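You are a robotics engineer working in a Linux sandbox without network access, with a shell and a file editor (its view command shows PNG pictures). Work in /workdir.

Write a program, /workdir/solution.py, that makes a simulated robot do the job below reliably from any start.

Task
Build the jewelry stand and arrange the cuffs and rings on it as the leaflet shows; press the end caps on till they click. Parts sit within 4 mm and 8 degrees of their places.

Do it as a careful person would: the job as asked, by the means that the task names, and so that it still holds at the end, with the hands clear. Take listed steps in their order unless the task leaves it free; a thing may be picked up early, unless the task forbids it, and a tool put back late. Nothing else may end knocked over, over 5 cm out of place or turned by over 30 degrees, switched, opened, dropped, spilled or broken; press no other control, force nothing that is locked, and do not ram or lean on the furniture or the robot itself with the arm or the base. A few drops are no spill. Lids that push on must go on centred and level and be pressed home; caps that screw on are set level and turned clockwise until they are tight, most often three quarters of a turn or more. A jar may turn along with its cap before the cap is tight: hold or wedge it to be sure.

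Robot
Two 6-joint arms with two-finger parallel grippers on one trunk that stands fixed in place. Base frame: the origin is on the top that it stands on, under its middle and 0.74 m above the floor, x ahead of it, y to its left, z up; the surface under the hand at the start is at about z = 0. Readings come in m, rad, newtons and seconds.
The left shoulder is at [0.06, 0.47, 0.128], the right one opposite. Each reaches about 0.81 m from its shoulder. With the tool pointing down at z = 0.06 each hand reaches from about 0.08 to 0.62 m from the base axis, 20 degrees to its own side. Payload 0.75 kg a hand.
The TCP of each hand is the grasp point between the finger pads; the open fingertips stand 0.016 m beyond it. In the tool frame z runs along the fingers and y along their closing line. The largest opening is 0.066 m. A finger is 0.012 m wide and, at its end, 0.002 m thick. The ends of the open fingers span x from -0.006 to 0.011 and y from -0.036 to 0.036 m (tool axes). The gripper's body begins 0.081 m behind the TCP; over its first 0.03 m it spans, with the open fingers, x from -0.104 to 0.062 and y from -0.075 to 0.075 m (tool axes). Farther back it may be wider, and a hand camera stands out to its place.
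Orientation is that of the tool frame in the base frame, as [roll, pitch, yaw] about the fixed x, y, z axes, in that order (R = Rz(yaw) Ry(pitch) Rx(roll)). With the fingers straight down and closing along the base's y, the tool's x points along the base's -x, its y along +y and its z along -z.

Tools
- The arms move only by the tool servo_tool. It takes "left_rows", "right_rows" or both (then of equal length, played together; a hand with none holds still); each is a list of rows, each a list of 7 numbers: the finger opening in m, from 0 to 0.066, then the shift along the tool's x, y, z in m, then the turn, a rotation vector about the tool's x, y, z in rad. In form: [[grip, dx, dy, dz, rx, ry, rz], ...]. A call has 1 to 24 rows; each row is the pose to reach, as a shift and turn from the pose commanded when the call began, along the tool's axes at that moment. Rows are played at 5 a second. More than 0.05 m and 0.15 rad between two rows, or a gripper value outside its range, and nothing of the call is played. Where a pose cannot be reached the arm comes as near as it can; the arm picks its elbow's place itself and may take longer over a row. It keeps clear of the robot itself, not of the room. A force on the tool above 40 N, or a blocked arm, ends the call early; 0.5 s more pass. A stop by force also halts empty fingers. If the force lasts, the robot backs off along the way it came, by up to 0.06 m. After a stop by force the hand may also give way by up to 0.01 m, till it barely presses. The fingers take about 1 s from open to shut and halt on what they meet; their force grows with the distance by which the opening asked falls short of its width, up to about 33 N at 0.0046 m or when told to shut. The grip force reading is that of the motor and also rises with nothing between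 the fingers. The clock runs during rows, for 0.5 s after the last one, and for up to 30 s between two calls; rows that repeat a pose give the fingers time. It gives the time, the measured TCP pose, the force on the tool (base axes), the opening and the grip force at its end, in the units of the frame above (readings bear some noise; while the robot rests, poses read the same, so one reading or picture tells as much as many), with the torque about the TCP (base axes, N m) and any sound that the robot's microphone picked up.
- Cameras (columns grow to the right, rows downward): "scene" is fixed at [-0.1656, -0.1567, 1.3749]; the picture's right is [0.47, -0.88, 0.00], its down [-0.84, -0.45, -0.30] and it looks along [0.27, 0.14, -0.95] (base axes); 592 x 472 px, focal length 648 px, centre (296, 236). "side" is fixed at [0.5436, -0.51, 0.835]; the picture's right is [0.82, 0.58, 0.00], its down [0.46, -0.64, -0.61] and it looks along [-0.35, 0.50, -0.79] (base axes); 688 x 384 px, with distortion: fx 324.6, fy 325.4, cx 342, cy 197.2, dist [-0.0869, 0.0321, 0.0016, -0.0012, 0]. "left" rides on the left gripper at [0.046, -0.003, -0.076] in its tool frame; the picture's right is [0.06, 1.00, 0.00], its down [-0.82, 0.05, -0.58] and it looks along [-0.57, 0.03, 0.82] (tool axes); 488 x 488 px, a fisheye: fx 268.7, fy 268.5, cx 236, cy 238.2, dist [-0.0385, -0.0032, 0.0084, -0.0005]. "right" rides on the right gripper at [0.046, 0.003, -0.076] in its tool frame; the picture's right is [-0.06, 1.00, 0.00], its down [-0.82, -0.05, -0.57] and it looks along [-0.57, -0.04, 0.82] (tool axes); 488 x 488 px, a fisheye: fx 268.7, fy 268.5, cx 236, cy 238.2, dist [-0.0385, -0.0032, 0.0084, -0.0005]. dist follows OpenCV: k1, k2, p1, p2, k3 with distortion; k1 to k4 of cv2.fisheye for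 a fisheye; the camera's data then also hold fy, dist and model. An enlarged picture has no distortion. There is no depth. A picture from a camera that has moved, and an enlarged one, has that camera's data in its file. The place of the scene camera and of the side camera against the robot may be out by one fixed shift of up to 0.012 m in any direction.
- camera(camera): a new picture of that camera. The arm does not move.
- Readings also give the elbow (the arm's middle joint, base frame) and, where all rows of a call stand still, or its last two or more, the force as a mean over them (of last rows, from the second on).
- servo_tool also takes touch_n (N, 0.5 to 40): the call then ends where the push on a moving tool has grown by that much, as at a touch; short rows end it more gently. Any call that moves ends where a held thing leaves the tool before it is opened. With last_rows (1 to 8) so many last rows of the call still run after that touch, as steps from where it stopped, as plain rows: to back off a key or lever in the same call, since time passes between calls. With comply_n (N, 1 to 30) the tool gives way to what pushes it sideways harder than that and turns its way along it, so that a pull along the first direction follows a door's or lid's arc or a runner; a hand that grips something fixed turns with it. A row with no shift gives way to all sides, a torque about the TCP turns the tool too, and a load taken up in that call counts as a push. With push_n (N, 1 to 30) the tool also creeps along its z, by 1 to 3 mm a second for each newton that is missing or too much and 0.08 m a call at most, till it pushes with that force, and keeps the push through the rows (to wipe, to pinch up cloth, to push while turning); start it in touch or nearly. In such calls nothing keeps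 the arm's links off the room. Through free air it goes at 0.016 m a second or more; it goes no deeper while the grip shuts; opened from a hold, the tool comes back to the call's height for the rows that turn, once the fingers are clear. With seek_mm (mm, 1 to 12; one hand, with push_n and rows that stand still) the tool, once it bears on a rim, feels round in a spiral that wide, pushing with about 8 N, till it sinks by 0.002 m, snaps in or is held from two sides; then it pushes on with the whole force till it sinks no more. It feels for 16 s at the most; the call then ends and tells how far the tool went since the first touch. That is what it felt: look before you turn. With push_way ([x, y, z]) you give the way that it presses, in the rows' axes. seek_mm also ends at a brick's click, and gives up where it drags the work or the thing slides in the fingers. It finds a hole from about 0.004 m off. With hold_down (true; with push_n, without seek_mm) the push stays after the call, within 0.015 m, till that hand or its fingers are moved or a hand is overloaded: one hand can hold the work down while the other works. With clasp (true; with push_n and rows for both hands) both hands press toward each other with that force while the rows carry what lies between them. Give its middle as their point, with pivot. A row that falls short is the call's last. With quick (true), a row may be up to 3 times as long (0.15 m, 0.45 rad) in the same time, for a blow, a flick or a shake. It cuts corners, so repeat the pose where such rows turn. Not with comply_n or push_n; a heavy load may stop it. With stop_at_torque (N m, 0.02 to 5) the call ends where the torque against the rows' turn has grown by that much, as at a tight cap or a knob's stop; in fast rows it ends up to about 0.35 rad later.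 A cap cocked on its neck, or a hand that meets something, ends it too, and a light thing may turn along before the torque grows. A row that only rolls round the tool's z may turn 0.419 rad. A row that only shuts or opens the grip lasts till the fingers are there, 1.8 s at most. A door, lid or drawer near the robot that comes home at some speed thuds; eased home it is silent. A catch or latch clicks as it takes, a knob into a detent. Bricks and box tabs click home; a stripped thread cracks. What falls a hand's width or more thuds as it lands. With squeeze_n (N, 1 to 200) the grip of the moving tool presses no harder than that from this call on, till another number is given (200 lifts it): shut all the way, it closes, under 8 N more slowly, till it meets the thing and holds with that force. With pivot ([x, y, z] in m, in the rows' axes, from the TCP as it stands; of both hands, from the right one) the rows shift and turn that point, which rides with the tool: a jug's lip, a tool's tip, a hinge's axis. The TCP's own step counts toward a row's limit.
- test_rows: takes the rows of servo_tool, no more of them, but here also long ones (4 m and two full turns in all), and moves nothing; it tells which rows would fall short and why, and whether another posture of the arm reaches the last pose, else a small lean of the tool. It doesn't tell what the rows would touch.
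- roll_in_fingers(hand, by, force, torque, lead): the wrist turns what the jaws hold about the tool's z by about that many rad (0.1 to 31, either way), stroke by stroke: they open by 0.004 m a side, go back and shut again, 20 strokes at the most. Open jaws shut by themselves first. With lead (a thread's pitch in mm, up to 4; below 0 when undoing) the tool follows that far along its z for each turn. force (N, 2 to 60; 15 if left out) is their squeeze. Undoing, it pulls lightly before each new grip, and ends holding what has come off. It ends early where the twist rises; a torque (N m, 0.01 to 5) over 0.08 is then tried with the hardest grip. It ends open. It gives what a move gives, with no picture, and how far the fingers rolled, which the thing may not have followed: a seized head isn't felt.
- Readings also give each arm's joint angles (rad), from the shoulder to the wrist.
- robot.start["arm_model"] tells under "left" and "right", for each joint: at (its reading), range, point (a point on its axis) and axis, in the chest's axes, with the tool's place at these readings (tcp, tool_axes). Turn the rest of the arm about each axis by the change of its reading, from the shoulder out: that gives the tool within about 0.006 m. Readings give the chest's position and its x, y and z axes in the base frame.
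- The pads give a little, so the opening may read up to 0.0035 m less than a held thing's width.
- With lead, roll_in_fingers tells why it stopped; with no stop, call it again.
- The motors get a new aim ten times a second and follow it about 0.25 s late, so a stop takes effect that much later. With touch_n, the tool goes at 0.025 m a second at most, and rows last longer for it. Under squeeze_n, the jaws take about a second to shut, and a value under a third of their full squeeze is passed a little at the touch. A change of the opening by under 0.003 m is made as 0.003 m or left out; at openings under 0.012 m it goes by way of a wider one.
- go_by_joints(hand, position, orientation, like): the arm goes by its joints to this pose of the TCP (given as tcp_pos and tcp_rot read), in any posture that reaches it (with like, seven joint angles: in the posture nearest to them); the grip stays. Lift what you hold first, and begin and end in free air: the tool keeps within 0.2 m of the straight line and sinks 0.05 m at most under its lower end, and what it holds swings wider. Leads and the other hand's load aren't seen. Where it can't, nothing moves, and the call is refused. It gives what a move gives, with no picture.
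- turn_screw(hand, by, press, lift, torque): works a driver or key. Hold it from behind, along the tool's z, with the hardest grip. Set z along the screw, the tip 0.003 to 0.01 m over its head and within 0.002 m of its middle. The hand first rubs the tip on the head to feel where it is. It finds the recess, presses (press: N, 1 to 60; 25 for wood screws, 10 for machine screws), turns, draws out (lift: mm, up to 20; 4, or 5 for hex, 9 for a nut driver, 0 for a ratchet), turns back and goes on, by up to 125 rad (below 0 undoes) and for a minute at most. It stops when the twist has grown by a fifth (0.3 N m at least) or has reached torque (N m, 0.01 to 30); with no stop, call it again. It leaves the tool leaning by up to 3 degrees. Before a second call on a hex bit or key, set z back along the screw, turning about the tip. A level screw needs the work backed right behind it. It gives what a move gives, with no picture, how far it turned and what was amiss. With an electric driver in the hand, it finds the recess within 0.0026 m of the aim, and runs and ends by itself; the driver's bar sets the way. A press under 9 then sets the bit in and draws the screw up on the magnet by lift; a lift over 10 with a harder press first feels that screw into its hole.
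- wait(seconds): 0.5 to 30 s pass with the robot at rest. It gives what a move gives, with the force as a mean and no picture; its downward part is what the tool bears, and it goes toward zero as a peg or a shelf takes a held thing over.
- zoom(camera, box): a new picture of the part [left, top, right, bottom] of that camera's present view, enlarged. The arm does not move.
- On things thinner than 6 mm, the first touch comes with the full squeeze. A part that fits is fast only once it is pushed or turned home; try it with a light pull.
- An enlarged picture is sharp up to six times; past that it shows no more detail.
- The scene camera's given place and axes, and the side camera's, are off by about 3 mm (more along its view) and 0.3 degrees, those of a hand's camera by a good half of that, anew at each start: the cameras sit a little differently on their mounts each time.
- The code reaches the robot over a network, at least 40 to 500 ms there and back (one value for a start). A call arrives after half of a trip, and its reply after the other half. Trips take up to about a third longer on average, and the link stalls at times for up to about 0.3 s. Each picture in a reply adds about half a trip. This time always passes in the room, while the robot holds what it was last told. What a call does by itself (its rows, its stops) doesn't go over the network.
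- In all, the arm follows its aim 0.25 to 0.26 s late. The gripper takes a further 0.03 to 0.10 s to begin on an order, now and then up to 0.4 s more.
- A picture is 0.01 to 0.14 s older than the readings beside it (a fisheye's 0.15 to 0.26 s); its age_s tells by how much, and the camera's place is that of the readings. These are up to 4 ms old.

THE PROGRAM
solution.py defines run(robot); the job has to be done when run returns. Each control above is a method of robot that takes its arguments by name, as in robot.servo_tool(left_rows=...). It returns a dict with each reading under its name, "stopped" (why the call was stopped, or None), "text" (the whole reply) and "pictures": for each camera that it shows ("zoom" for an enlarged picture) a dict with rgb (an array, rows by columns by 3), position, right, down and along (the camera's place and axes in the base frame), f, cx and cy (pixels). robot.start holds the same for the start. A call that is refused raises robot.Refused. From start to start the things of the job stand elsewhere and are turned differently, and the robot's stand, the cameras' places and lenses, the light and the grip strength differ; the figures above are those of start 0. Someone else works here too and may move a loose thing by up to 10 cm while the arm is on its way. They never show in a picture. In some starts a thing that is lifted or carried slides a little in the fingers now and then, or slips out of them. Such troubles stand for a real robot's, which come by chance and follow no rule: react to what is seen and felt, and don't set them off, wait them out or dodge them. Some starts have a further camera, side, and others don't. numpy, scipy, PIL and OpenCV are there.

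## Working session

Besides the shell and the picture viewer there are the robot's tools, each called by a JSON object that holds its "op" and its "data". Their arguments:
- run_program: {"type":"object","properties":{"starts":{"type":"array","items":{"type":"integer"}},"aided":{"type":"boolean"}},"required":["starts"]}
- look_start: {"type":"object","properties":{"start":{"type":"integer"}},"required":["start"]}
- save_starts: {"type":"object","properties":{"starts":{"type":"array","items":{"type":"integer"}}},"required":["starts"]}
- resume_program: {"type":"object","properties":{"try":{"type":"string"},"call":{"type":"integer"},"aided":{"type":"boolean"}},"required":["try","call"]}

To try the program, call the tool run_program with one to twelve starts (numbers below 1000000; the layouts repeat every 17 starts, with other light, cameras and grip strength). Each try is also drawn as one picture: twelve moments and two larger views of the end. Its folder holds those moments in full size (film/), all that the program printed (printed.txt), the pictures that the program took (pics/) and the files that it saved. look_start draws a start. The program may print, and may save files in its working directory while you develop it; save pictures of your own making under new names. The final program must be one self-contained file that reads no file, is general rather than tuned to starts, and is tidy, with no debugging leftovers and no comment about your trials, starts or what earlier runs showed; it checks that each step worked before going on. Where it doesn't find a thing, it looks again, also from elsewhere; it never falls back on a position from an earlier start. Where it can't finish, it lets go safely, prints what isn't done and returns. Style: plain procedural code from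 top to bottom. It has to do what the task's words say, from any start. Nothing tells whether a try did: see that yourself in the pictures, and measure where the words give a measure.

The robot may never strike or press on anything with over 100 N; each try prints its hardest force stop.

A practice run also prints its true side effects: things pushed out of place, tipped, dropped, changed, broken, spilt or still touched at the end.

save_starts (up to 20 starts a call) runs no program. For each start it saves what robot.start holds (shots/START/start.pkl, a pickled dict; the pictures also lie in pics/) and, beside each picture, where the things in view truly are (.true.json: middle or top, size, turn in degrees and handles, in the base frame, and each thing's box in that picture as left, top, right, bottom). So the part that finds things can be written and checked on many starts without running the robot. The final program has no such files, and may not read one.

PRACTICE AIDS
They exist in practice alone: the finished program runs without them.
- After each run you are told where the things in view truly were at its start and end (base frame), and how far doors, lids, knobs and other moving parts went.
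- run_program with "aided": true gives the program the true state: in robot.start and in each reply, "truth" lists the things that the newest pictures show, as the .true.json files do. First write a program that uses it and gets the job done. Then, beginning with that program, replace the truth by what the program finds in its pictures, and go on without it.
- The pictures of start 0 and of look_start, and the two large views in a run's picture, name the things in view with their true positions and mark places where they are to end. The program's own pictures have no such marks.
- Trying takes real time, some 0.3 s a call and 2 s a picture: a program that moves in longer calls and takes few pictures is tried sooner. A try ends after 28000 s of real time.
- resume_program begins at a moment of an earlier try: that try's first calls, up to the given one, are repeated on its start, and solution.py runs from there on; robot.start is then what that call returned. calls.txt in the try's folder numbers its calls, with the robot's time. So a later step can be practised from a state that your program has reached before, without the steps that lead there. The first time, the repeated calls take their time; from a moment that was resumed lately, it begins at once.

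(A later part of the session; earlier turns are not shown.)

```bash
cd /workdir; cat src/e_plan.py
```

```text
# --------------------------------------------------------------------------------------- planning

HOVER, MARGIN = 22 * MM, 9 * MM


def obstacles_of(cell, but=None):
    return cell["fixed"] + [obstacle for part in cell["parts"] if part is not but and part["pose"] is not None
                            for obstacle in hull(part)]


def gaps(arm, q, T, opening, obstacles, load=np.zeros((0, 3))):
    """Least distances of postures from each obstacle and from the arm's foot; far from the tips they count for less."""
    hand = np.concatenate([*fingers(opening), BODY, load])
    points = np.concatenate([apply(T, hand), links(arm, q)], -2)
    scales = np.r_[1 + np.maximum(TIPS[2] - hand[:, 2], 0) / (70 * MM), np.full(points.shape[-2] - len(hand), 4)]
    squares, result = dot(points, points), []
    for obstacle in obstacles:
        centre, distances = obstacle[0][:3, 3], np.full(points.shape[:-1], np.inf)
        near = squares - 2 * points @ centre + centre @ centre < (norm(obstacle[1]) + 50 * MM) ** 2
        distances[near] = distance(obstacle, points[near])
        result.append((distances / scales).min(-1))
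    result.append((distance(FOOT, apply(chain(q)[2], hand)) / scales[:len(hand)]).min(-1))
    return np.stack(result, -1)


def strain(q):
    """Cost of a posture: it grows near the joints' limits and as the arm stretches."""
    room = np.nan_to_num(np.minimum(q - LOWEST, HIGHEST - q))
    cost = ((np.array([0.1, 0.1, 0.3, 0.1, 0.2, 0.15]) / np.maximum(room, 1e-6)) ** 2).sum(-1) + 0.1 * q[..., 3] ** 2
    return np.where(room.min(-1) > 0.08, cost, np.inf)


def lifted(q, height, pull=0.0):
    """The posture q with the tool at least at this height over the table, and drawn in by pull."""
    _, points, T = chain(q)
    upward = points[3, 2] + max(0, height - T[2, 3] - SHOULDERS["left"][2, 3])
    outward = min(norm(points[3, :2]) - pull, np.sqrt(max(0.58, norm(points[3])) ** 2 - upward ** 2))
    shoulder, elbow = arm_angles(outward, upward)
    return np.r_[q[0], shoulder, elbow, q[3], np.clip(q[4] + q[1] + q[2] - shoulder - elbow, 0.25, 2.1), q[5]]


def travel(arm, goal):
    """Goes to a posture by the shortest route that keeps well clear of everything."""
    if arm["adrift"]:
        arm["sag"] = np.zeros(6)
        go_by_joints(arm, at_rest(arm, arm["q"]))
    part = arm["held"]
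    load = apply(part["in hand"], part["shape"]["skin"]) if part else np.zeros((0, 3))
    obstacles, routes = [solid(0, 0, 0, (900, 900, 50))] + obstacles_of(arm["cell"], part), []
    usual = [[(height, 0), (height, pull), (height, 0)]
             for height in (0.0, 0.12, 0.16, 0.2, 0.25, 0.32) for pull in (0, 0.07, 0.16)]
    for count, (first, middle, last) in enumerate([*usual, *RANDOM.uniform((0, -0.12), (0.32, 0.1), (250, 3, 2))]):
        a, b = lifted(arm["q"], *first), lifted(goal, *last)
        corners = np.array([arm["q"], a, lifted((a + b) / 2, *middle), b, goal])
        if ((corners > LOWEST - 0.03) & (corners < HIGHEST + 0.03)).all():
            path = np.r_[corners[:1], in_rows(corners, 26 * MM, 0.11)]
            gap = gaps(arm, path, true_tool(arm, path), arm["opening"], obstacles, load)
            if (gap >= np.minimum(gap[0], 0.5 * MM) - 1e-6)[:, 1:].all():
                routes.append((len(path) + (np.maximum(24 * MM - gap, 0) ** 2).sum() / (7 * MM) ** 2, path))
        if count >= len(usual) and len(routes) > 5:
            break
    if not routes:
        raise Setback("no free route")
    path = min(routes, key=lambda route: route[0])[1]
    end = len(path) - 1
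    times = np.unique(np.clip(np.r_[0.3, np.arange(0.8, end - 1), end - 0.9, end - 0.4, end - 0.1, end], 0.1, end))
    drive(arm, np.stack([np.interp(times, np.arange(end + 1), joint) for joint in path.T], 1))


def parking(arm):
    return inverse(pose((0.22, 0, 0.2), DOWN))


def park(arm):
    if np.abs(arm["q"] - parking(arm)).max() > 0.1:
        travel(arm, parking(arm))


def make_way(arm):
    for other in arm["cell"]["arms"]:
        if other is not arm:
            park(other)


def grasps_of(kind):
    """The ways to hold a kind of part: the tool's poses in the part's frame, the widths, and the costs."""
    grasps = []
    for axis, width, height, depths in kind["holds"]:
        for rank, depth in enumerate(depths):
            for pitch in np.arange(-180, 180, 10) * DEG:
                for half in HALF_TURN:
                    R = rot(2, np.pi / 2 * (axis == "x")) @ rot(1, pitch) @ DOWN @ half
                    grasps.append((pose(Z * height * MM - R @ (TIPS - Z * depth * MM), R), width * MM, 0.8 * rank))
    return [np.array(column) for column in zip(*grasps)]


def clearing_height(part, T, tools):
    """How far tools must rise till their tips are above the part at T."""
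    top = apply(T, part["shape"]["points"])[:, 2].max()
    return top + 5 * MM - (tools[..., 2, :3] @ TIPS + tools[..., 2, 3]) + 5 * MM * np.abs(tools[..., 2, 0])


def grasp_costs(arm, part, T, entry, wanted=True):
    """For each wanted grasp of the part at T: the cost of coming down to it, and the best tool pose."""
    poses, widths, _ = part["grasps"]
    tools = T @ pose(R=part["same"]) @ poses[:, None]
    tilts = np.arccos(np.clip(-tools[..., 2, 2], -1, 1))
    index = np.nonzero(np.reshape(wanted, (-1, 1)) & (tilts < 63 * DEG) & (np.abs(tools[..., 2, 1]) < 0.65))
    costs = np.full(tilts.shape, np.inf)
    if len(index[0]):
        heights = np.maximum(clearing_height(part, T, tools[index]), entry + 4 * MM) + HOVER
        stops = raised(tools[index][:, None], heights[:, None] * [0, 0.15, 0.4, 1])
        q = joints_for(arm, stops.reshape(-1, 4, 4)).reshape(-1, 4, 6)
        cost = (strain(q[:, 0]) + strain(q[:, 3])) / 2 + (tilts[index] / (40 * DEG)) ** 2 + 9 * tools[index][:, 2, 1] ** 2
        cost[np.abs(q[:, 0] - q[:, 3]).max(1) > 1] = np.inf
        obstacles = obstacles_of(arm["cell"], part) + hull(part, T)
        for width in np.unique(widths):
            rows = np.flatnonzero((cost < 12) & (widths[index[0]] == width))
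            for batch in np.array_split(rows, 1 + len(rows) // 200):
                gap = gaps(arm, q[batch], stops[batch], min(width + MARGIN, WIDE_OPEN), obstacles).min(1)
                cost[batch] += np.where(gap > 0.5 * MM, (1.6 * MM / gap) ** 2, np.inf).sum(-1)
        cost[cost > 12] = np.inf
        for trouble in arm["troubles"]:
            apart = inv(trouble) @ tools[index]
            cost += 1.5 * (norm(apart[:, :3, 3], axis=1) < 60 * MM) * (np.trace(apart, 0, 1, 2) > 2 + 2 * np.cos(45 * DEG))
        costs[index] = cost
    return costs.min(1), tools[np.arange(len(tools)), costs.argmin(1)]


def best_move(arm, part, taking, target):
    """The cheapest way for an arm to bring a part to a target, given the costs of taking it."""
    putting = grasp_costs(arm, part, target["pose"], target["entry"], np.isfinite(taking[0]))
    costs = taking[0] + putting[0] + part["grasps"][2]
    best = costs.argmin()
    return dict(cost=costs[best], arm=arm, part=part, target=target, take=taking[1][best], put=putting[1][best],
                width=part["grasps"][1][best])


def move_as_held(arm, targets):
    """The cheapest way to bring the held part to one of some targets, or just over it, as it sits in the fingers."""
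    part, taking = arm["held"], (np.zeros(1), np.zeros((1, 4, 4)))
    held = dict(part, grasps=(inv(part["in hand"])[None], np.array([arm["opening"]]), np.zeros(1)))
    moves = [dict(best_move(arm, held, taking, dict(target, pose=raised(target["pose"], 2 * MM))), target=target)
             for target in targets]
    return dict(min(moves, key=lambda move: move["cost"]), part=part)


def free_spots(cell, part):
    """Level places with room for the part, those that both arms reach best first."""
    spots = apply(cell["base"], lattice((130, 300, 18), (-250, 250, 51), (0, 0, 1)))
    spots[:, 2] = ground_height(spots) + 8 * MM
    walls = [(T, size * [1, 1, 20]) for T, size in GROUND] + obstacles_of(cell, part)[len(GROUND) + 1:]
    room = np.min([np.abs(distance(wall, spots)) for wall in walls], 0) - part["shape"]["radius"]
    costs = norm((spots - cell["base"][:3, 3] - [0.2, 0, 0])[:, :2], axis=1) + 4 * np.maximum(35 * MM - room, 0)
    chosen = []
    for spot in spots[np.argsort(costs)]:
        if len(chosen) < 3 and spot[2] < 20 * MM and all(norm(spot - other) > 60 * MM for other in chosen):
            chosen.append(spot)
    return chosen


def resting_places(cell, part):
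    """Targets on the table where the part can be put down, in all the ways that it can lie."""
    for spot in free_spots(cell, part):
        for R, turn, _ in sorted(part["lies"], key=lambda lie: -lie[0][2, 2]):
            for heading in np.arange(0, turn, 45) * DEG:
                T = set_down(part["shape"], pose(spot, rot(2, heading) @ R), ground_height(spot))
                yield dict(pose=T, entry=0.0, parents=[], seat=False)


def takings_of(cell, parts):
    """For each part and each arm, the costs of all the ways to take the part."""
    return [(arm, part, grasp_costs(arm, part, part["pose"], 0)) for part in parts for arm in cell["arms"]]


def plan(cell, parts, seat):
    """The next move toward a seat: straight there if that is easy, else to a place where it gets easier."""
    takings = takings_of(cell, parts)
    best = min((best_move(*taking, seat) for taking in takings), key=lambda move: move["cost"])
    if best["cost"] > 10:
        _, part, _ = min(takings, key=lambda taking: taking[2][0].min())
        takings = [taking for taking in takings if taking[1] is part]
        puttings = [(arm, part, grasp_costs(arm, part, seat["pose"], seat["entry"])) for arm in cell["arms"]]
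        for target in resting_places(cell, part):
            move = min((best_move(*taking, target) for taking in takings), key=lambda move: move["cost"])
            if move["cost"] + 5 < best["cost"]:
                onward = min(best_move(*putting, target)["cost"] for putting in puttings)
                move["cost"] += 2 + min(onward, 40 - 10 * nearest_alike(part, target["pose"], seat["pose"])[2, 2])
                best = min(best, move, key=lambda move: move["cost"])
            if best["cost"] < 13:
                break
    return best if np.isfinite(best["cost"]) else clearing_move(cell, part)


def clearing_move(cell, part):
    """A move that takes a close neighbour of a part away to a free spot, if there is one."""
    def gap_to(other):
        return min(distance(obstacle, apply(part["pose"], part["shape"]["skin"])).min() for obstacle in hull(other))

    others = [other for other in cell["parts"] if other is not part and other["pose"] is not None and not other["seat"]]
    for other in sorted((other for other in others if gap_to(other) < 50 * MM), key=gap_to):
        takings = takings_of(cell, [other])
        for target in resting_places(cell, other):
            move = min((best_move(*taking, target) for taking in takings), key=lambda move: move["cost"])
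            if np.isfinite(move["cost"]):
                return move
    return None


def vantages(arm, point, ahead, aside=0.05):
    """Postures that have a point this far ahead of the hand and in its camera's sight, all round the tool's axis."""
    outward = np.arctan2(*(point - arm["shoulder"][:3, 3])[1::-1])
    R = rot(2, outward) @ rot(1, -np.array([5, 20, 35])[:, None] * DEG) @ ROUND[::2] @ DOWN
    T = pose(point - R @ [-aside, 0, ahead], R).reshape(-1, 4, 4)
    q = joints_for(arm, T)
    q, T = q[strain(q) < 2], T[strain(q) < 2]
    q = q[gaps(arm, q, T, WIDE_OPEN, obstacles_of(arm["cell"])).min(1) > 20 * MM]
    return q[np.argsort(q[:, 5])]
```

```bash
cd /workdir; cat src/c_vision.py
```

```text
# ----------------------------------------------------------------------------------------- vision

LYING = spread((1, 1, 0.4), (0.7, 0.7, 2.5))
LEVEL = spread((1, 1, 0.1), (0.2, 0.2, 2.5))
SEATED = spread((0.8, 0.8, 0.3), (0.6, 0.6, 2))
HANGING = spread((2, 1, 1), (0.3, 0.3, 2.5))
LOOSE = spread((3, 3, 2), 4)


def make_view(picture, T):
    """A picture prepared for measuring, taken by a camera at pose T."""
    rgb = picture["rgb"].astype(np.float32)
    view = dict(T=T, doubt=spread(0.2, 0.02), f=np.array([picture["f"], picture.get("fy", picture["f"])]), rgb=rgb,
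                centre=np.array([picture["cx"], picture["cy"]]) - 0.5,
                fisheye=picture["dist"] if picture.get("model") == "fisheye" else None,
                tone=cv2.GaussianBlur(np.sqrt(rgb + 10), (0, 0), 0.7), free=np.zeros(rgb.shape[:2], np.uint8))
    view["free"][2:-2, 2:-2] = 1
    if view["fisheye"] is not None:
        rows, columns = np.indices(rgb.shape[:2])
        view["free"] &= np.hypot(columns - view["centre"][0], rows - view["centre"][1]) < 0.94 * picture["f"]
    view["light"] = light_on_mat(view)
    return view


def camera_pose(picture):
    axes = np.column_stack([picture["right"], picture["down"], picture["along"]])
    return pose(picture["position"], Rotation.from_matrix(axes).as_matrix())


def project(view, points):
    d = (points - view["T"][:3, 3]) @ view["T"][:3, :3]
    if view["fisheye"] is None:
        return d[..., :2] / np.maximum(d[..., 2:], MM) * view["f"] + view["centre"]
    r = norm(d[..., :2], axis=-1, keepdims=True) + 1e-12
    angle = np.minimum(np.arctan2(r, d[..., 2:]), 1.5)
    angle = angle * np.polyval([*view["fisheye"][::-1], 1], angle ** 2)
    return d[..., :2] * angle / r * view["f"] + view["centre"]


def pixel_size(view, point):
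    """Metres that a pixel spans at this point."""
    ray = point - view["T"][:3, 3]
    return (norm(ray) if view["fisheye"] is not None else ray @ view["T"][:3, 2]) / view["f"][0]


def sample(image, pixels, mode=cv2.INTER_LINEAR):
    grid = pixels.astype(np.float32).reshape(len(pixels), -1, 2)
    return cv2.remap(image, grid, None, mode).reshape(pixels.shape[:-1] + image.shape[2:])


def in_view(view, points):
    return sample(view["free"], project(view, points), cv2.INTER_NEAREST) > 0 if len(points) else np.zeros(0, bool)


def cover(view, image, points, rim=1):
    """Clears the pixels that the convex hull of some points takes up."""
    corners = cv2.convexHull(np.clip(project(view, points), -9000, 9000).astype(np.int32))
    cv2.fillConvexPoly(image, corners, 0)
    cv2.polylines(image, [corners], True, 0, rim)


def edge_frames(view, points, along):
    """For bits of edge: their pixels, tangents and lengths, and how a shift moves each across itself."""
    pixels = project(view, points)
    slopes = np.stack([(project(view, points + 1e-5 * axis) - pixels) / 1e-5 for axis in np.eye(3)], 1)
    spans = (slopes * along[..., None]).sum(1)
    return pixels, unit(spans), norm(spans, axis=1), dot(slopes, (unit(spans)[:, ::-1] * [-1, 1])[:, None])


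def contrast_across(view, pixels, tangents, reach):
    scan = pixels[:, None] + np.arange(-reach - 1, reach + 2)[:, None] * (tangents[:, ::-1] * [-1, 1])[:, None]
    tone = sum(sample(view["tone"], scan + shift * tangents[:, None]) for shift in (-1.5, 0, 1.5)) / 3
    free = sample(view["free"], scan, cv2.INTER_NEAREST)
    return norm(tone[:, 2:] - tone[:, :-2], axis=2) * free[:, 2:] * free[:, :-2]


def nearest_edges(contrast, expected, width):
    """For each profile, the offset of the best edge near the expected one, and its weight (0 to 1)."""
    before, here, after = contrast[:, :-2], contrast[:, 1:-1], contrast[:, 2:]
    peak = (here > before) & (here >= after) & (before > 0) & (after > 0)
    offsets = np.arange(here.shape[1]) - here.shape[1] // 2
    offsets = offsets + peak * 0.5 * (before - after) / np.minimum(before - 2 * here + after, -1e-9)
    weights = peak * here ** 2 / (here ** 2 + 0.6) * np.exp(-0.5 * ((offsets - expected[:, None]) / width) ** 2)
    best = np.arange(len(here)), weights.argmax(1)
    return offsets[best], weights[best]


def fit(view, shape, guess, covariance, blockers=()):
    """Moves a shape from the guess till its edges lie on those of the picture.

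    Gives the pose, its covariance, the share of its visible edges that were found (support), that share
    in the direction where it is least (weakest), and the length of the visible edges.
    """
    T, stiffness, reach = guess, inv(covariance), None
    while reach != 4:
        points, along, _ = outline(shape, T, view["T"][:3, 3], blockers)
        seen = in_view(view, points)
        if seen.sum() < 8:
            return dict(pose=guess, covariance=covariance, support=0.0, weakest=0.0, length=0.0)
        pixels, tangents, spans, slopes = edge_frames(view, points[seen], along[seen])
        J = np.c_[slopes, np.cross(points[seen] - T[:3, 3], slopes)]
        spans = spans / np.maximum(np.maximum(1 - cdist(pixels, pixels) / 4, 0) @ np.minimum(spans, 4) / 4, 1)
        shares = np.minimum(spans, 6) / np.minimum(spans, 6).sum()
        reach = max(4, int(reach / 2.5)) if reach else int(np.clip(3 * np.sqrt(dot(J @ covariance, J) @ shares), 5, 60))
        contrast = contrast_across(view, pixels, tangents, reach)
        back, step = step_to(T, guess), np.zeros(6)
        if reach > 5:
            reward = cv2.GaussianBlur(contrast ** 2 / (contrast ** 2 + 1.5), (0, 1), reach / 14)
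            cloud = inv(stiffness + J.T @ (J * shares[:, None]) * 9 / reach ** 2)
            for _ in range(7):
                trials = np.r_[[step], RANDOM.multivariate_normal(step, cloud, 500, method="cholesky")]
                offsets = np.clip(np.rint(trials @ J.T).astype(int) + reach, 0, 2 * reach)
                scores = 60 * reward[np.arange(len(J)), offsets] @ shares
                best = trials[np.argsort(dot((trials - back) @ stiffness, trials - back) / 2 - scores)[:20]]
                step, cloud = best[0], 0.3 * cloud + 0.9 * np.cov(best.T)
        trust = shares * min(300, spans.sum() / 2)
        for width in (2.0, 1.5, 1.0, 1.0):
            offsets, weights = nearest_edges(contrast, J @ step, width)
            information = stiffness + J.T @ (J * (trust * weights)[:, None])
            step = np.linalg.solve(information, stiffness @ back + J.T @ (trust * weights * offsets))
        T = moved(T, step)
    sectors = shares * (tangents @ rot(2, np.arange(8) * np.pi / 8)[:, :2, 0].T).T ** 6
    return dict(pose=T, covariance=inv(information), support=weights @ shares,
                weakest=((sectors @ weights + 0.02 * weights @ shares) / (sectors.sum(1) + 0.02)).min(),
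                length=spans.sum() * pixel_size(view, T[:3, 3]))


def onto_level(view, pixels, height):
    """Where the rays of pixels meet a level plane."""
    d = (np.asarray(pixels, float) - view["centre"]) / view["f"]
    if view["fisheye"] is not None:
        r = angle = norm(d, axis=-1, keepdims=True) + 1e-9
        for _ in range(4):
            angle = r / np.polyval([*view["fisheye"][::-1], 1], angle ** 2)
        d = d * np.tan(np.minimum(angle, 1.5)) / r
    rays = np.concatenate([d, np.ones_like(d[..., :1])], -1) @ view["T"][:3, :3].T
    return view["T"][:3, 3] + rays * (height - view["T"][2, 3]) / np.minimum(rays[..., 2:], -1e-6)


def hue_of(rgb):
    log = np.log(rgb + 12)
    return np.stack([log[..., 0] - log[..., 1], (log[..., 0] + log[..., 1]) / 2 - log[..., 2]], -1)


def light_on_mat(view):
    """How bright the mat is, or would be, in this picture, and the colour cast that it shows."""
    rows, columns = np.nonzero(view["free"][::12, ::12])
    places, rgb = onto_level(view, np.c_[columns, rows] * 12, 5 * MM), view["rgb"][rows * 12, columns * 12]
    height = ground_height(places)
    near = (height < 10 * MM) & (places[:, 0] < 0.12) & (places[:, 0] > -0.4) & (np.abs(places[:, 1]) < 0.5)
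    mat = near & (height > 0)
    level = np.median((rgb.mean(1) / np.where(mat, 1, 2.3))[near]) if near.sum() > 20 else 75.0
    cast = 0.75 * (np.median(hue_of(rgb[mat]), 0) - MAT_HUE) if mat.sum() > 20 else 0 * MAT_HUE
    return level, np.clip(cast, -0.2, 0.2)


def likeness(rgb, colour, light):
    """How well each pixel matches a colour (0 to 1) in the light of a view."""
    (path, width, (low, high)), (level, cast) = COLOURS[colour], light
    hue, squares = hue_of(rgb) - cast, []
    for a, b in zip(np.float32(path[:-1]), np.float32(path[1:])):
        share = np.clip((hue - a) @ (b - a) / ((b - a) @ (b - a)), 0, 1)
        squares.append(((hue - a - share[..., None] * (b - a)) ** 2).sum(-1))
    bright = rgb.mean(-1) / level + 0.01
    off = np.log(np.clip(bright, low, high) / bright) / 0.2
    match = np.exp(-0.5 * (np.min(squares, 0) / width ** 2 + off ** 2))
    return np.maximum(match, 0.6 * (rgb[..., 1] > 240)) if colour in ("gold", "silver") else match


def edge_maps(tone):
    """For eight directions of the normal: how surely an edge runs there (0 to 1)."""
    gx, gy = cv2.Sobel(tone, -1, 1, 0) / 4, cv2.Sobel(tone, -1, 0, 1) / 4
    xx, xy, yy = dot(gx, gx), dot(gx, gy), dot(gy, gy)
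    maps = []
    for angle in np.arange(8) * np.pi / 8:
        excess = np.maximum((xx - yy) * np.cos(2 * angle) + 2 * xy * np.sin(2 * angle), 0)
        maps.append(cv2.GaussianBlur(excess ** 2 / ((excess + 1.5) * (xx + yy + 0.01)), (0, 0), 1.0))
    return np.array(maps, np.float32)


def edge_bins(view, points, along):
    spans = project(view, points + along / 2) - project(view, points - along / 2)
    return np.rint(np.arctan2(spans[:, 0], -spans[:, 1]) * 8 / np.pi).astype(int) % 8, norm(spans, axis=1)


def skin_and_margin(view, shape, T, points, outward, blockers=()):
    """Pixels on the shape, and pixels just outside its silhouette."""
    eye, rim = view["T"][:3, 3], norm(outward, axis=1) > 0
    skin = apply(T, shape["skin"])
    skin = skin[(dot(shape["skin_normals"] @ T[:3, :3].T, unit(eye - skin)) > 0.2) & unhidden(skin, eye, blockers)]
    rays = unit(points[rim] - eye)
    away = unit(outward[rim] - rays * dot(rays, outward[rim])[:, None])
    return project(view, skin), project(view, points[rim] + 2.5 * MM * away)


def tint_of(view, part, blockers):
    """Hue and brightness of a part's upper faces, without the glints; None if too little of them shows."""
    shape, T, eye, (level, cast) = part["shape"], part["pose"], view["T"][:3, 3], view["light"]
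    skin, normals = apply(T, shape["skin"]), shape["skin_normals"] @ T[:3, :3].T
    rgb = sample(view["rgb"], project(view, skin))
    rgb = rgb[(normals[:, 2] > 0.3) & (dot(normals, unit(eye - skin)) > 0.2) & (rgb[:, 1] < 200)
              & in_view(view, skin) & unhidden(skin, eye, [(shape, T), *blockers])]
    if len(rgb) < 5:
        return None
    return np.r_[np.median(hue_of(rgb), 0) - cast, np.log(np.median(rgb.mean(1) + 1) / level) / 2]


def sweep(view, part, centre, span):
    """Tries every way that the part can lie within span of a place; gives the best ways and poses."""
    shape, eye = part["shape"], view["T"][:3, 3]
    cell = max(0.7 * MM, shape["radius"] / 40)
    scale = max(1.0, cell / pixel_size(view, centre))
    slide = int(span / pixel_size(view, centre) / scale) + 1
    half = slide + int(1.5 * shape["radius"] / pixel_size(view, centre) / scale) + 6
    middle = project(view, centre)
    size = int(round(2 * half * scale))
    grid = middle + (np.indices((size, size)).transpose(2, 1, 0) + 0.5 - size / 2)
    rgb, free = [cv2.resize(sample(view[key], grid).astype(np.float32), (2 * half, 2 * half),
                            interpolation=cv2.INTER_AREA) for key in ("rgb", "free")]
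    free = cv2.erode(free, np.ones((5, 5))) > 0.99
    maps = np.r_[edge_maps(np.sqrt(rgb + 10)), [likeness(rgb, part["colour"], view["light"])]] * free
    windows = np.lib.stride_tricks.sliding_window_view(maps.astype(np.float32), (2 * slide, 2 * slide), (1, 2))

    def gather(layers, pixels):
        index = np.clip(np.rint((pixels - middle) / scale).astype(int) + half - slide, 0, 2 * (half - slide))
        return windows[layers, index[:, 1], index[:, 0]].mean(0) if len(index) else 0

    found = []
    for way, (R, turn, pitch) in enumerate(part["lies"]):
        for heading in np.arange(0, turn, pitch) * DEG:
            T = set_down(shape, pose(centre, rot(2, heading) @ R), ground_height(centre))
            T[:3, 3] = onto_level(view, middle, T[2, 3])
            points, along, outward = outline(shape, T, eye)
            bins, spans = edge_bins(view, points, along)
            weights = np.cumsum(spans * np.where(norm(outward, axis=1) > 0, 1, 0.5))
            pick = np.searchsorted(weights, (np.arange(70) + 0.5) / 70 * weights[-1])
            skin, margin = skin_and_margin(view, shape, T, points[pick], outward[pick])
            score = gather(bins[pick], project(view, points[pick]))
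            score = score + 0.4 * gather(8, skin[:30]) - 0.25 * gather(8, margin[::2])
            row, column = np.unravel_index(score.argmax(), score.shape)
            T[:3, 3] = onto_level(view, middle + (np.array([column, row]) + 0.5 - slide) * scale, T[2, 3])
            found.append((score.max(), way, T))
    found.sort(key=lambda entry: -entry[0])
    ways = [entry[1] for entry in found]
    return [(way, T) for rank, (score, way, T) in enumerate(found)
            if (rank < 2 or way not in ways[:rank]) and score > 0.75 * found[0][0]]


def refit(view, part, guess, slack, blockers):
    """A fit with its merit (how sure it is, 0 to 1) and its gain (how much of the picture it explains)."""
    shape = part["shape"]
    result = fit(view, shape, guess, slack + carried(view["doubt"], guess[:3, 3]), blockers)
    points, _, outward = outline(shape, result["pose"], view["T"][:3, 3], blockers)
    matches = []
    for pixels in skin_and_margin(view, shape, result["pose"], points, outward, blockers):
        pixels = pixels[sample(view["free"], pixels, cv2.INTER_NEAREST) > 0] if len(pixels) else pixels
        matches.append(likeness(sample(view["rgb"], pixels), part["colour"], view["light"]).mean()
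                       if len(pixels) else 0.0)
    colour = 0.3 + 0.7 * matches[0] - 0.2 * matches[1]
    support = (result["support"] + result["weakest"]) / 2
    shown = in_view(view, points).sum() / max(len(points), 1)
    return dict(result, merit=support * colour * shown * result["length"] / (result["length"] + shape["radius"]),
                gain=(support - 0.3) * np.sqrt(result["length"]) * colour)


def fits_lying(view, part, T, blockers):
    """Fits of a part that lies near T: one for each way in which it may rest on the steps of the ground."""
    shape, guesses, results = part["shape"], [], []
    heights = np.unique(ground_height(apply(T, shape["points"] * 1.2)))

    def resting(T, guess, inset):
        for _ in range(2):
            guess[:3, 3] = onto_level(view, project(view, T[:3, 3]), guess[2, 3])
            guess = settled(shape, guess, inset * MM) if inset else guess
        return guess

    for height, inset in [(height, inset) for inset in (0, 1, -2)[:2 * len(heights) - 1] for height in heights]:
        guess = resting(T, set_down(shape, T, height), inset)
        if all(np.abs(guess - other)[2] @ [1, 1, 1, 30] > 0.06 for other in guesses):
            result = refit(view, part, guess, spread((2, 2, 0.4), (0.6, 0.6, 6)), blockers)
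            if inset:
                result = refit(view, part, resting(result["pose"], result["pose"].copy(), inset), LYING, blockers)
            if inset or len(heights) == 1 or is_borne(shape, result["pose"]):
                guesses.append(guess)
                results.append(result)
    return results


def edge_evidence(view, shape, T, blockers):
    """The length in mm of the shape's visible edges that the view bears out, less that of the others."""
    points, along, _ = outline(shape, T, view["T"][:3, 3], blockers)
    seen = in_view(view, points)
    if seen.sum() < 3:
        return 0.0
    pixels, tangents, spans, _ = edge_frames(view, points[seen], along[seen])
    weights = nearest_edges(contrast_across(view, pixels, tangents, 6), 0 * spans, 2)[1]
    return (2 * weights - 1) @ spans * pixel_size(view, T[:3, 3]) / MM


def unexplained_edges(view, known):
    """Edge strength all over the picture, without the fixture and the parts that are known."""
    tone = view["tone"]
    strength = dot(*[cv2.Sobel(tone, -1, 1, 0) / 4] * 2) + dot(*[cv2.Sobel(tone, -1, 0, 1) / 4] * 2)
    strength = strength / (strength + 3) * cv2.erode(view["free"], np.ones((5, 5)))
    pixels = np.indices(strength[::4, ::4].shape).transpose(1, 2, 0)[..., ::-1] * 4
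    places = onto_level(view, pixels, 15 * MM)
    rims = np.min([np.abs(distance((T, size * [1, 1, 9]), places)) for T, size in GROUND], 0) < 9 * MM
    weight = np.where(rims | (ground_height(places) > 20 * MM), 0.4, 1.0)
    strength *= cv2.resize(weight, strength.shape[::-1], interpolation=cv2.INTER_NEAREST)
    for part in known:
        cover(view, strength, apply(part["pose"], part["shape"]["points"] * 1.05), 5)
    return strength


def is_taken(part, T, others):
    """Whether another part lies at T."""
    points = apply(T, part["shape"]["points"][::5])
    return any((distance(obstacle, points) < 0.5 * MM).mean() > 0.2 for other in others for obstacle in hull(other))


def odds(part, T):
    """How readily a pose is believed: less where a find came to nothing, or where only a fall would leave it."""
    letdowns = sum(norm(T[:3, 3] - place) < 10 * MM for place in part["ruled out"])
    upside_down = T[2, 2] < -0.7 and part["kind"] not in ("bar", "ring")
    return 0.7 ** (letdowns + (upside_down and not part["fallen"]))


def search(view, parts, least):
    """Looks all over a picture for the parts whose pose isn't known, and notes those of enough merit."""
    known = [part for part in parts if part["pose"] is not None]
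    edges = unexplained_edges(view, known)
    small = cv2.resize(view["rgb"], None, fx=0.5, fy=0.5, interpolation=cv2.INTER_AREA)
    for part in [part for part in parts if part["pose"] is None]:
        radius, blockers = part["shape"]["radius"], blockers_of(known)
        results = [refit(view, part, T, SEATED, blockers) for T in part["pockets"] if not is_taken(part, T, known)]
        results = [dict(result, gain=2 * result["gain"]) for result in results]
        match = likeness(small, part["colour"], view["light"])
        evidence = match * cv2.resize(cv2.dilate(edges, np.ones((3, 3))), match.shape[::-1])
        size = radius / pixel_size(view, onto_level(view, np.array(edges.shape[::-1]) / 2, 0)) / 2
        evidence = cv2.GaussianBlur(evidence, (0, 0), 0.6 * size)
        strongest = evidence.max()
        for _ in range(14):
            row, column = np.unravel_index(evidence.argmax(), evidence.shape)
            if evidence[row, column] <= strongest * (0.7 if any(r["merit"] > 0.45 for r in results) else 0.12):
                break
            cv2.circle(evidence, (int(column), int(row)), int(1.3 * size) + 1, 0, -1)
            centre = onto_level(view, [2 * column + 0.5, 2 * row + 0.5], 9 * MM + min(radius / 2, 20 * MM))
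            for way, T in sweep(view, part, centre, 0.8 * radius + 3 * MM):
                for result in fits_lying(view, part, T, blockers):
                    belief = odds(part, result["pose"]) * (0.75 if ground_height(result["pose"][:3, 3]) > 20 * MM else 1)
                    if not is_taken(part, result["pose"], known):
                        results.append(dict(result, merit=result["merit"] * belief,
                                            gain=result["gain"] * belief * (0.85 if way else 1)))
        enough = max([least] + [0.7 * result["merit"] for result in results])
        results = [result for result in results if result["merit"] > enough]
        if results:
            best = max(results, key=lambda result: result["gain"])
            part.update(pose=best["pose"], merit=best["merit"])
            known.append(part)
            cover(view, edges, apply(part["pose"], part["shape"]["points"] * 1.05), 5)


def stitch(whole, zooms, T):
    """One large view from enlarged pictures of the same fixed camera."""
    scale = np.median([zoom["f"] for zoom in zooms]) / whole["f"]
    base = cv2.resize(whole["rgb"].astype(np.float32), None, fx=scale, fy=scale, interpolation=cv2.INTER_LINEAR)
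    total, weight = base * 1e-3, np.full(base.shape[:2], 1e-3, np.float32)
    for zoom in zooms:
        k = scale * whole["f"] / zoom["f"]
        shift = [scale * whole[c] - 0.5 - k * (zoom[c] - 0.5) for c in ("cx", "cy")]
        rows, columns = np.indices(zoom["rgb"].shape[:2])
        inset = np.minimum(np.minimum(rows, rows[::-1]), np.minimum(columns, columns[:, ::-1]))
        layers = np.dstack([zoom["rgb"], np.minimum(inset, 20)]).astype(np.float32)
        layers = cv2.warpAffine(layers, np.c_[k * np.eye(2), shift], base.shape[1::-1], flags=cv2.INTER_LINEAR)
        inner = layers[..., 3] > 10
        total += layers[..., :3] * layers[..., 3:] * (base[inner].mean(0) / layers[inner][:, :3].mean(0))
        weight += layers[..., 3]
    x, y, width, height = cv2.boundingRect((weight > 0.5).astype(np.uint8))
    box = np.s_[y:y + height, x:x + width]
    return make_view(dict(rgb=np.minimum(total / weight[..., None], 255)[box], f=scale * whole["f"],
                          cx=scale * whole["cx"] - x, cy=scale * whole["cy"] - y), T)
```

```bash
cd /workdir; cat ed.py; cat st.py; cat ev.py; cat src/z_debug.py | sed -n 1,212p
```

```text
def sub(path,a,b,n=1):
    path='/workdir/src/'+path+'.py'
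    s=open(path).read(); assert s.count(a)==n,(path,a,s.count(a)); open(path,'w').write(s.replace(a,b))
def func(path,name,new):
    import re
    path='/workdir/src/'+path+'.py'; s=open(path).read()
    i=s.index('\ndef '+name+'(')+1; m=re.search(r'\n\n\n(?=\S)',s[i:]); j=i+m.start() if m else len(s.rstrip('\n'))
    open(path,'w').write(s[:i]+new.strip('\n')+s[j:] if new else s[:i-2]+s[j:])
import sys,re,glob
for a in sys.argv[1:]:
  for d in sorted(glob.glob('/workdir/runs/%s*'%a)):
    out=[]; cur=None
    for l in open(d+'/log.txt'):
        w=l.split()
        if len(w)<2: continue
        if w[1]=='PLAN': cur=[w[4][:3]+w[5][0].upper()+('*' if 'VIA' in l else '')+'@'+w[2]+':']; out.append(cur)
        elif w[1]=='lower' and cur is not None: cur.append('%.0f'%float(w[3]))
        elif w[1]=='pressed': cur.append('P'+w[2][0]+re.findall(r'(\d+):\[',l)[-2])
        elif w[1]=='PRESS': cur=['press@'+w[2]+':']; out.append(cur)
        elif w[1]=='inspect' and 'False' in l: out.append(['\n   '+' '.join(w[1:])+'\n  '])
        elif w[1]=='PUT' and 'loose' in l: cur.append('LOOSE')
        elif w[1] in('SETBACK','CRASH'): out.append(['\n   '+' '.join(w[1:])[:130]+'\n  '])
        elif w[1]=='REPLY' and "['heard: snap'" not in l and "None ['hardest" not in l and "None ['stops so far" not in l and "None ['head pan" not in l: out.append(['\n   '+' '.join(w[1:])[:150]+'\n  '])
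        elif 'LOST' in l: out.append(['LOST@'+w[2]])
        elif w[1]=='search' and w[0]!='4' and not (out and out[-1][0][:4] in('none',) ): out.append(['s'+w[2]])
        elif w[1]=='found' and 'None' in l and (not out or 'none' not in out[-1][0]): out.append(['none:'+w[2]+w[3]])
        elif w[1]=='END': out.append([' '.join(w)])
    print(d.split('/')[-1],' '.join(c[0]+','.join(c[1:]) for c in out))
import sys,glob,pickle,numpy as np
N={'gold cuff':(35,54,93),'silver cuff':(35,18,93),'black cuff':(35,-18,93),'teal cuff':(35,-54,93),'bar':(35,0,98)}
for a in sys.argv[1:]:
  for r in sorted(glob.glob(f'/workdir/runs/{a}*')):
    fs=sorted(glob.glob(r+'/ov/[0-9]*.pkl'),key=lambda f:int(f.split('/')[-1][:-4]))
    last={}
    for f in fs[-4:]:
        d=pickle.load(open(f,'rb')); T=d['truth']
        if not T: continue
        T=T['things'] if isinstance(T,dict) else T
        for t in T:
            c=(np.array(t['centre'])-d['O'])*1e3
            if c[2]>60: last[t['name']+('' if 'cuff' in t['name'] or 'bar' in t['name'] else '+-'[int(c[1]<0)])]=(c,t)
    print(r.split('/')[-1],' '.join('%s%s[%.0f,%.0f,%.0f]t%s'%(k[:3],k[-3:],c[0]-35,c[1]-round(c[1]/18)*18 if 'cuff' in k or 'bar' in k else c[1]-86*np.sign(c[1]),c[2],t.get('tilt')) for k,(c,t) in sorted(last.items(),key=lambda x:x[0][::-1])))
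print(t)


import time as _time, os as _os, pickle as _pickle, traceback as _tb
np.set_printoptions(precision=1,suppress=True,linewidth=220)
_S=dict(clock=0,truth=None,O=None,n=0,pic=0,ov=None,cell=None,f=None,t0=_time.time())
def _L(*a):
    _S['f'].write('%.0f '%_S['clock']+' '.join(str(x) for x in a)+'\n'); _S['f'].flush()
class _Spy:
    def __init__(s,r): s._r=r; s.Refused=r.Refused; s.start=r.start
    def __getattr__(s,n):
        f=getattr(s._r,n)
        def g(*a,**k):
            r=f(*a,**k); _S['clock']=r.get('clock',_S['clock']); _S['n']+=1; _S['r']=r
            if r.get('truth'): _S['truth']=r['truth']
            odd=[l for l in r['text'].split('\n') if l and not l.startswith(('clock','left_','right_','chest','left joints','right joints','head pan')) and n not in('camera','zoom')]
            if odd or r.get('stopped'): _L('   REPLY',_S['n'],r.get('stopped'),odd)
            return r
        return g
def _things(t): return t['things'] if isinstance(t,dict) else t
def _err(part,T):
    if not _S['truth'] or _S['O'] is None or T is None: return ''
    c=apply(T,np.array([0,0,0.004*(part['kind']=='cuff')]))
    cand=[t for t in _things(_S['truth']) if part['kind'] in t['name'].replace('earring','').replace('ring cone','cone') and (part['kind'] not in('cuff','ring') or part['colour'] in t['name'])]
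    if not cand: return 'no truth'
    t=min(cand,key=lambda t:norm(np.array(t['centre'])-_S['O']-c))
    return 'err%s tilt %.0f/%s'%((c-np.array(t['centre'])+_S['O'])*1e3,np.degrees(np.arccos(np.clip(T[2,2],-1,1))),t.get('tilt'))
def _p(T): return 'None' if T is None else '%s%s'%(T[:3,3]*1e3,Rotation.from_matrix(T[:3,:3]).as_euler('xyz',degrees=True).round())
def _wrap(name):
    def deco(w):
        f=globals()[name]; globals()[name]=lambda *a,**k:w(f,*a,**k)
    return deco
def _flush():
    if _S['ov'] is not None: cv2.imwrite('ov/%03d.jpg'%_S['ov'][2],_S['ov'][1][...,::-1],[cv2.IMWRITE_JPEG_QUALITY,88])
    _S['ov']=None
def _draw(view,shape,T,blockers,col):
    k=2 if view['fisheye'] is not None else 1
    if _S['ov'] is None or _S['ov'][0] is not view['rgb']:
        _flush(); im=(255*(view['rgb']/255)**0.7).astype(np.uint8); im[view['free']==0]//=2
        _S['ov']=(view['rgb'],cv2.resize(im,None,fx=k,fy=k,interpolation=cv2.INTER_CUBIC),_S['n'])
    P=outline(shape,T,view['T'][:3,3],blockers)[0]
    for u in (project(view,P[in_view(view,P)])+0.5)*k-0.5 if len(P) else []:
        cv2.circle(_S['ov'][1],tuple(np.rint(u*16).astype(int).tolist()),10,col,-1,cv2.LINE_AA,4)
@_wrap('fit')
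def _(f,view,shape,guess,cov,blockers=()):
    r=f(view,shape,guess,cov,blockers); _S['fit']=r; _S['fits']=_S.get('fits',[])[-9:]+[dict(r,_s=shape)]
    if view['fisheye'] is not None and not _S.get('searching'): _draw(view,shape,r['pose'],blockers,(0,255,0) if 'planes' in shape else (255,255,0))
    return r
@_wrap('search')
def _(f,view,parts,least):
    new=[p for p in parts if p['pose'] is None]; t=_time.process_time(); _S['searching']=1
    if view['fisheye'] is None and new: _pickle.dump(dict(rgb=view['rgb'].astype(np.uint8),T=view['T'],f=view['f'],centre=view['centre'],free=np.packbits(view['free']),known=[p['pose'] for p in parts],base=_S['cell']['base']),open('view%03d.pkl'%_S['n'],'wb'))
    f(view,parts,least); _S['searching']=0
    _L('search',_S['n'],'%.0fs'%(_time.process_time()-t))
    for p in new: _L('   found',p['name'],_p(p['pose']),'m%.2f'%p.get('merit',0),_err(p,p['pose']))
    _draw(view,FIXTURE,np.eye(4),(),(255,255,0))
    for p in parts:
        if p['pose'] is not None: _draw(view,p['shape'],p['pose'],blockers_of(parts,p),(0,255,0))
    _flush()
@_wrap('set_up')
def _(f,robot):
    _S['cell']=f(robot); return _S['cell']
@_wrap('locate_plate')
def _(f,cell):
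    f(cell); _L('plate',_p(inv(cell['base'])),_S['O'])
@_wrap('calibrate_mount')
def _(f,arm):
    f(arm); _L('mount',_p(arm['mount']),'%.2f'%_S['fit']['support'])
@_wrap('look')
def _(f,arm,but=None):
    v=f(arm,but); r=_S['fit']
    _pickle.dump(dict(png=cv2.imencode('.png',v['rgb'].astype(np.uint8))[1],free=np.packbits(v['free']),**{k:v[k] for k in('T','tool','f','centre','fisheye','doubt')},opening=arm['opening'],hand=arm['hand'],parts=[(p['name'],p['pose']) for p in arm['cell']['parts']],held=arm['held'] and (arm['held']['name'],arm['held']['in hand']),truth=_S['truth'],O=_S['O']),open('ov/%03d.pkl'%_S['n'],'wb'))
    _L('  look',_S['n'],arm['hand'][0],'sup %.2f len %.2f'%(r['support'],r['length']),'' if v['located'] else 'LOST','corr',step_to(pose(v['tool'][:3,3]),r['pose'])[3:]*1e3,(_S.get('pre',v['tool'])[:3,3]-v['tool'][:3,3])*1e3,'rest',arm['errors'][18:]*1e3); return v
@_wrap('play')
def _(f,arm,c):
    r=f(arm,c)
    if 'shoulder' in arm: _S['pre']=true_tool(arm)
    return r
@_wrap('sight')
def _(f,arm,part):
    T=part['pose']; _S['fits']=[]; _S['g']=[]
    try: return f(arm,part)
    finally: _L('  sight',_S['n'],part['name'],' '.join('%.2f/%.2f'%(r['support'],r['weakest']) for r in _S['fits'] if r['length']<8*part['shape']['radius']*4 and 'planes' in r['_s']),'moved',step_to(T,part['pose'] if part['pose'] is not None else T)*np.r_[[1e3]*3,[57.3]*3],_p(part['pose']),_err(part,part['pose']))
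@_wrap('tint_of')
def _(f,view,part,blockers):
    r=f(view,part,blockers); _L('  tint',part['name'],None if r is None else '%.2f %.2f %.2f'%tuple(r)); return r
@_wrap('is_reversed')
def _(f,view,part,blockers,margin):
    r=f(view,part,blockers,margin); _L('  flip',_S['n'],part['name'],'seated' if part['seat'] else 'side' if margin==1 else 'top','%.2f'%(_S['g'][-1]/_S['g'][-2]),r); return r
@_wrap('refit')
def _(f,*a):
    r=f(*a); _S['g']=_S.get('g',[])[-20:]+[(r['support']-.35)*r['length']+1e-9]; return r
@_wrap('aim')
def _(f,arm,target,near,view):
    part=arm['held']; T=f(arm,target,near,view); k=len(target['parents'])
    _L('  aim',' '.join('%.2f'%r['support'] for r in _S['fits'][len(_S['fits'])-k:]),'goal',step_to(target['pose'],T@part['in hand'])[:3]*1e3,_err(part,true_tool(arm)@part['in hand'])); return T
@_wrap('sight_in_hand')
def _(f,arm,view,target):
    part=arm['held']; H=part['in hand']
    try: f(arm,view,target)
    finally: _L('  inhand',_S['n'],' '.join('%.2f'%r['support'] for r in _S['fits'][-5:]),'slid',step_to(H,part['in hand'])*np.r_[[1e3]*3,[57.3]*3],_err(part,true_tool(arm)@part['in hand']))
@_wrap('glide')
def _(f,arm,T,learn=True):
    f(arm,T,learn); e=step_to(T,true_tool(arm))*1e3; _L('      glide',_S['n'],'z%.1f'%(T[2,3]*1e3),'miss',e,'F',np.array(_S['r'][arm['hand']+'_contact_force']),*(['sag',arm['sag']*1e3,'band',arm['band']] if learn else [_err(arm['held'],true_tool(arm)@arm['held']['in hand']) if arm['held'] else '']))
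@_wrap('travel')
def _(f,arm,q):
    t=_S['clock']; a=arm['adrift']; f(arm,q); _L('    travel',_S['n'],arm['hand'][0],'%.0fs'%(_S['clock']-t),'q',(q*57.3).round(),'miss',(arm['q']-q)*1e3,'resync' if a else '')
@_wrap('lower')
def _(f,arm,T,entry,*a):
    h=f(arm,T,entry,*a); p=arm['held']; _L('  lower',_S['n'],'%.1f of %.0f'%(h*1e3,entry*1e3),*([_p(true_tool(arm)@p['in hand']),_err(p,true_tool(arm)@p['in hand'])] if p else [])); return h
@_wrap('set_grip')
def _(f,arm,o):
    f(arm,o); _L('    grip %.1f -> %.1f'%(o*1e3,arm['opening']*1e3),_S['r'][arm['hand']+'_grip_force'])
@_wrap('push_till_click')
def _(f,arm):
    g=globals()['play']; T=true_tool(arm); Q=[]
    def p(arm,c):
        g(arm,c); Q.append('%.0f:%s'%(arm['force'],(apply(true_tool(arm),TIP_CORNER)-apply(T,TIP_CORNER))*1e3))
    globals()['play']=p
    try: f(arm)
    finally: globals()['play']=g
    _L('  pressed',arm['clicked'],arm['hand'],'%.0f'%np.degrees(np.arccos(-T[2,2])),apply(T,TIP_CORNER)*1e3,*Q[::3],*Q[-2:])
@_wrap('press_home')
def _(f,cell,seat):
    _L('PRESS',_S['n']); f(cell,seat); _L('  after press',_p(seat['part']['pose']),_err(seat['part'],seat['part']['pose']))
@_wrap('measure')
def _(f,view,part,slack,blockers):
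    r=f(view,part,slack,blockers); _S.setdefault('m',[]).append((part,r)); return r
@_wrap('inspect')
def _(f,cell):
    _S['m']=[]; _dump(cell); f(cell)
    for s in cell['seats']:
        p=s['part']; _L('  inspect',s['name'],is_done(s),' '.join('%.2f/%.2f/%.0f'%(r['support'],r['weakest'],r['length']/p['shape']['radius']) for q,r in _S['m'] if q is p),*([step_to(s['pose'],p['pose'])[:3]*1e3,_err(p,p['pose'])] if p['pose'] is not None else []))
def _ix(l,x): return None if x is None else [i for i,y in enumerate(l) if y is x][0]
def _dump(cell):
    _pickle.dump(dict(base=cell['base'],scene=cell['scene'],surveyed=cell['surveyed'],O=_S['O'],n=_S['n'],arms=[{k:v for k,v in a.items() if k not in('robot','cell','held')} for a in cell['arms']],
        parts=[(p['pose'],_ix(cell['seats'],p['seat']),p['ruled out'],p['fallen']) for p in cell['parts']],seats=[(_ix(cell['parts'],s['part']),s['clicked'],s['tries']) for s in cell['seats']]),open('ov/state%04d.pkl'%_S['n'],'wb'))
def _load(cell,d):
    place_robot(cell,d['base']); cell.update(scene=d['scene'],surveyed=d['surveyed']); _S['O']=d['O']; _S['n']=d['n']
    for a,b in zip(cell['arms'],d['arms']): a.update(b)
    for p,(T,s,r,*x) in zip(cell['parts'],d['parts']): p.update({'fallen':any(x),'pose':T,'seat':None if s is None else cell['seats'][s],'ruled out':r})
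    for s,(p,c,t) in zip(cell['seats'],d['seats']): s.update(part=None if p is None else cell['parts'][p],clicked=c,tries=max(t-1,0))
@_wrap('work_on')
def _(f,cell,seat):
    _dump(cell)
    if _STOP and _ix(cell['seats'],seat)>=_STOP: raise _Stop()
    f(cell,seat)
@_wrap('get_bearings')
def _(f,cell):
    if _STATE: _load(cell,_pickle.loads(__import__('base64').b64decode(_STATE)))
    else: f(cell)
class _Stop(Exception): pass
_STOP=0; _STATE=None
@_wrap('plan')
def _(f,cell,parts,seat):
    t=_time.process_time(); m=f(cell,parts,seat)
    if not m: return m
    _L('PLAN',_S['n'],m['part']['name'],m['arm']['hand'],'cost %.1f'%m['cost'],'direct' if m['target'] is seat else 'VIA '+_p(m['target']['pose']),'w%.0f'%(m['width']*1e3),'tilts %.0f %.0f'%tuple(np.degrees(np.arccos(-m[k][2,2])) for k in('take','put')),'%.1fs'%(_time.process_time()-t)); return m
@_wrap('leave')
def _(f,arm,t):
    p=arm['held']; f(arm,t); _L('PUT',p['name'],'seated' if p['seat'] else 'loose' if t['seat'] else 'aside',_p(p['pose']))
@_wrap('succeeds')
def _(f,cell,action,*a):
    def g(*a):
        try: action(*a)
        except Setback: raise
        except _Stop: raise
        except Exception as e: _L('CRASH',repr(e),_tb.format_exc()); raise
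    return f(cell,g,*a)
_init=Setback.__init__
def _sb(s,*a): _L('SETBACK',_S['n'],*a); _init(s,*a)
Setback.__init__=_sb
_real_run=run
def run(robot):
    _os.makedirs('ov',exist_ok=True); _S['f']=open('log.txt','w'); t=robot.start.get('truth')
    if t:
        _S['truth']=t; c=[x['centre'] for x in _things(t) if x['name']=='ring cone' and abs(x['centre'][2]-0.047)<0.002]
        for x,y in [(x,y) for x in (.375,.325) for y in (.06,.01,-.04)]:
            if any(abs(k[0]-x-.075)<.003 and min(abs(k[1]-y+.18),abs(k[1]-y+.235))<.002 for k in c): _S['O']=np.array([x,y,0])
    try: _real_run(_Spy(robot))
    except _Stop: pass
    except Exception as e: open('crash.txt','w').write(_tb.format_exc()); _L('CRASH',repr(e)); print('CRASH',repr(e))
    finally: _flush(); _L('END calls',_S['n'],'cpu %.0f real %.0f'%(_time.process_time(),_time.time()-_S['t0']))
_TEST=''
@_wrap('aim')
def _(f,arm,target,near,view):
    T=f(arm,target,near,view)
    return pose((0,0.006,0))@T if 'shift' in _TEST and target.get('name')=='black cuff' and not _S.get('shifted') else T
@_wrap('straighten')
def _(f,cell,part,seat):
    _S['shifted']=1; _L('PLAN',_S['n'],'a','STR','-',part['name'],_p(part['pose'])); f(cell,part,seat)
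@_wrap('hand_picture')
def _(f,arm):
    _S['whole']=f(arm); return _S['whole']
@_wrap('close_up')
def _(f,arm,view,point):
    n=_S['n']; v=f(arm,view,point); _pickle.dump(dict(zoom=_S['r']['pictures']['zoom']),open('ov/z%03d.pkl'%n,'wb')); return v
@_wrap('measure_roll')
def _(f,cell,part,c):
    f(cell,part,c); _L('  roll',part['name'],'%+.0f'%(step_to(nearest_alike(part,part['seat']['pose'],part['pose']),part['pose'])[4]/DEG),_err(part,part['pose']))
@_wrap('aim')
def _(f,arm,target,near,view):
    T=f(arm,target,near,view); p=arm['held']
    if 'roll' in _TEST and target.get('name')=='teal cuff' and not _S.get('shifted') and true_tool(arm)[2,3]-T[2,3]<0.012:
        return rolled(T@p['in hand'],14*DEG)@inv(p['in hand'])
    return T
@_wrap('let_go')
def _(f,arm):
    p=arm['held']; f(arm)
    if 'roll' in _TEST and p['name']=='teal cuff' and p['seat'] and not _S.get('shifted'): p['pose']=rolled(p['pose'],-14*DEG)
@_wrap('stand_straight')
def _(f,cell,seat):
    _L('PLAN',_S['n'],'a','PINCH','-',_p(seat['part']['pose'])); f(cell,seat)
```

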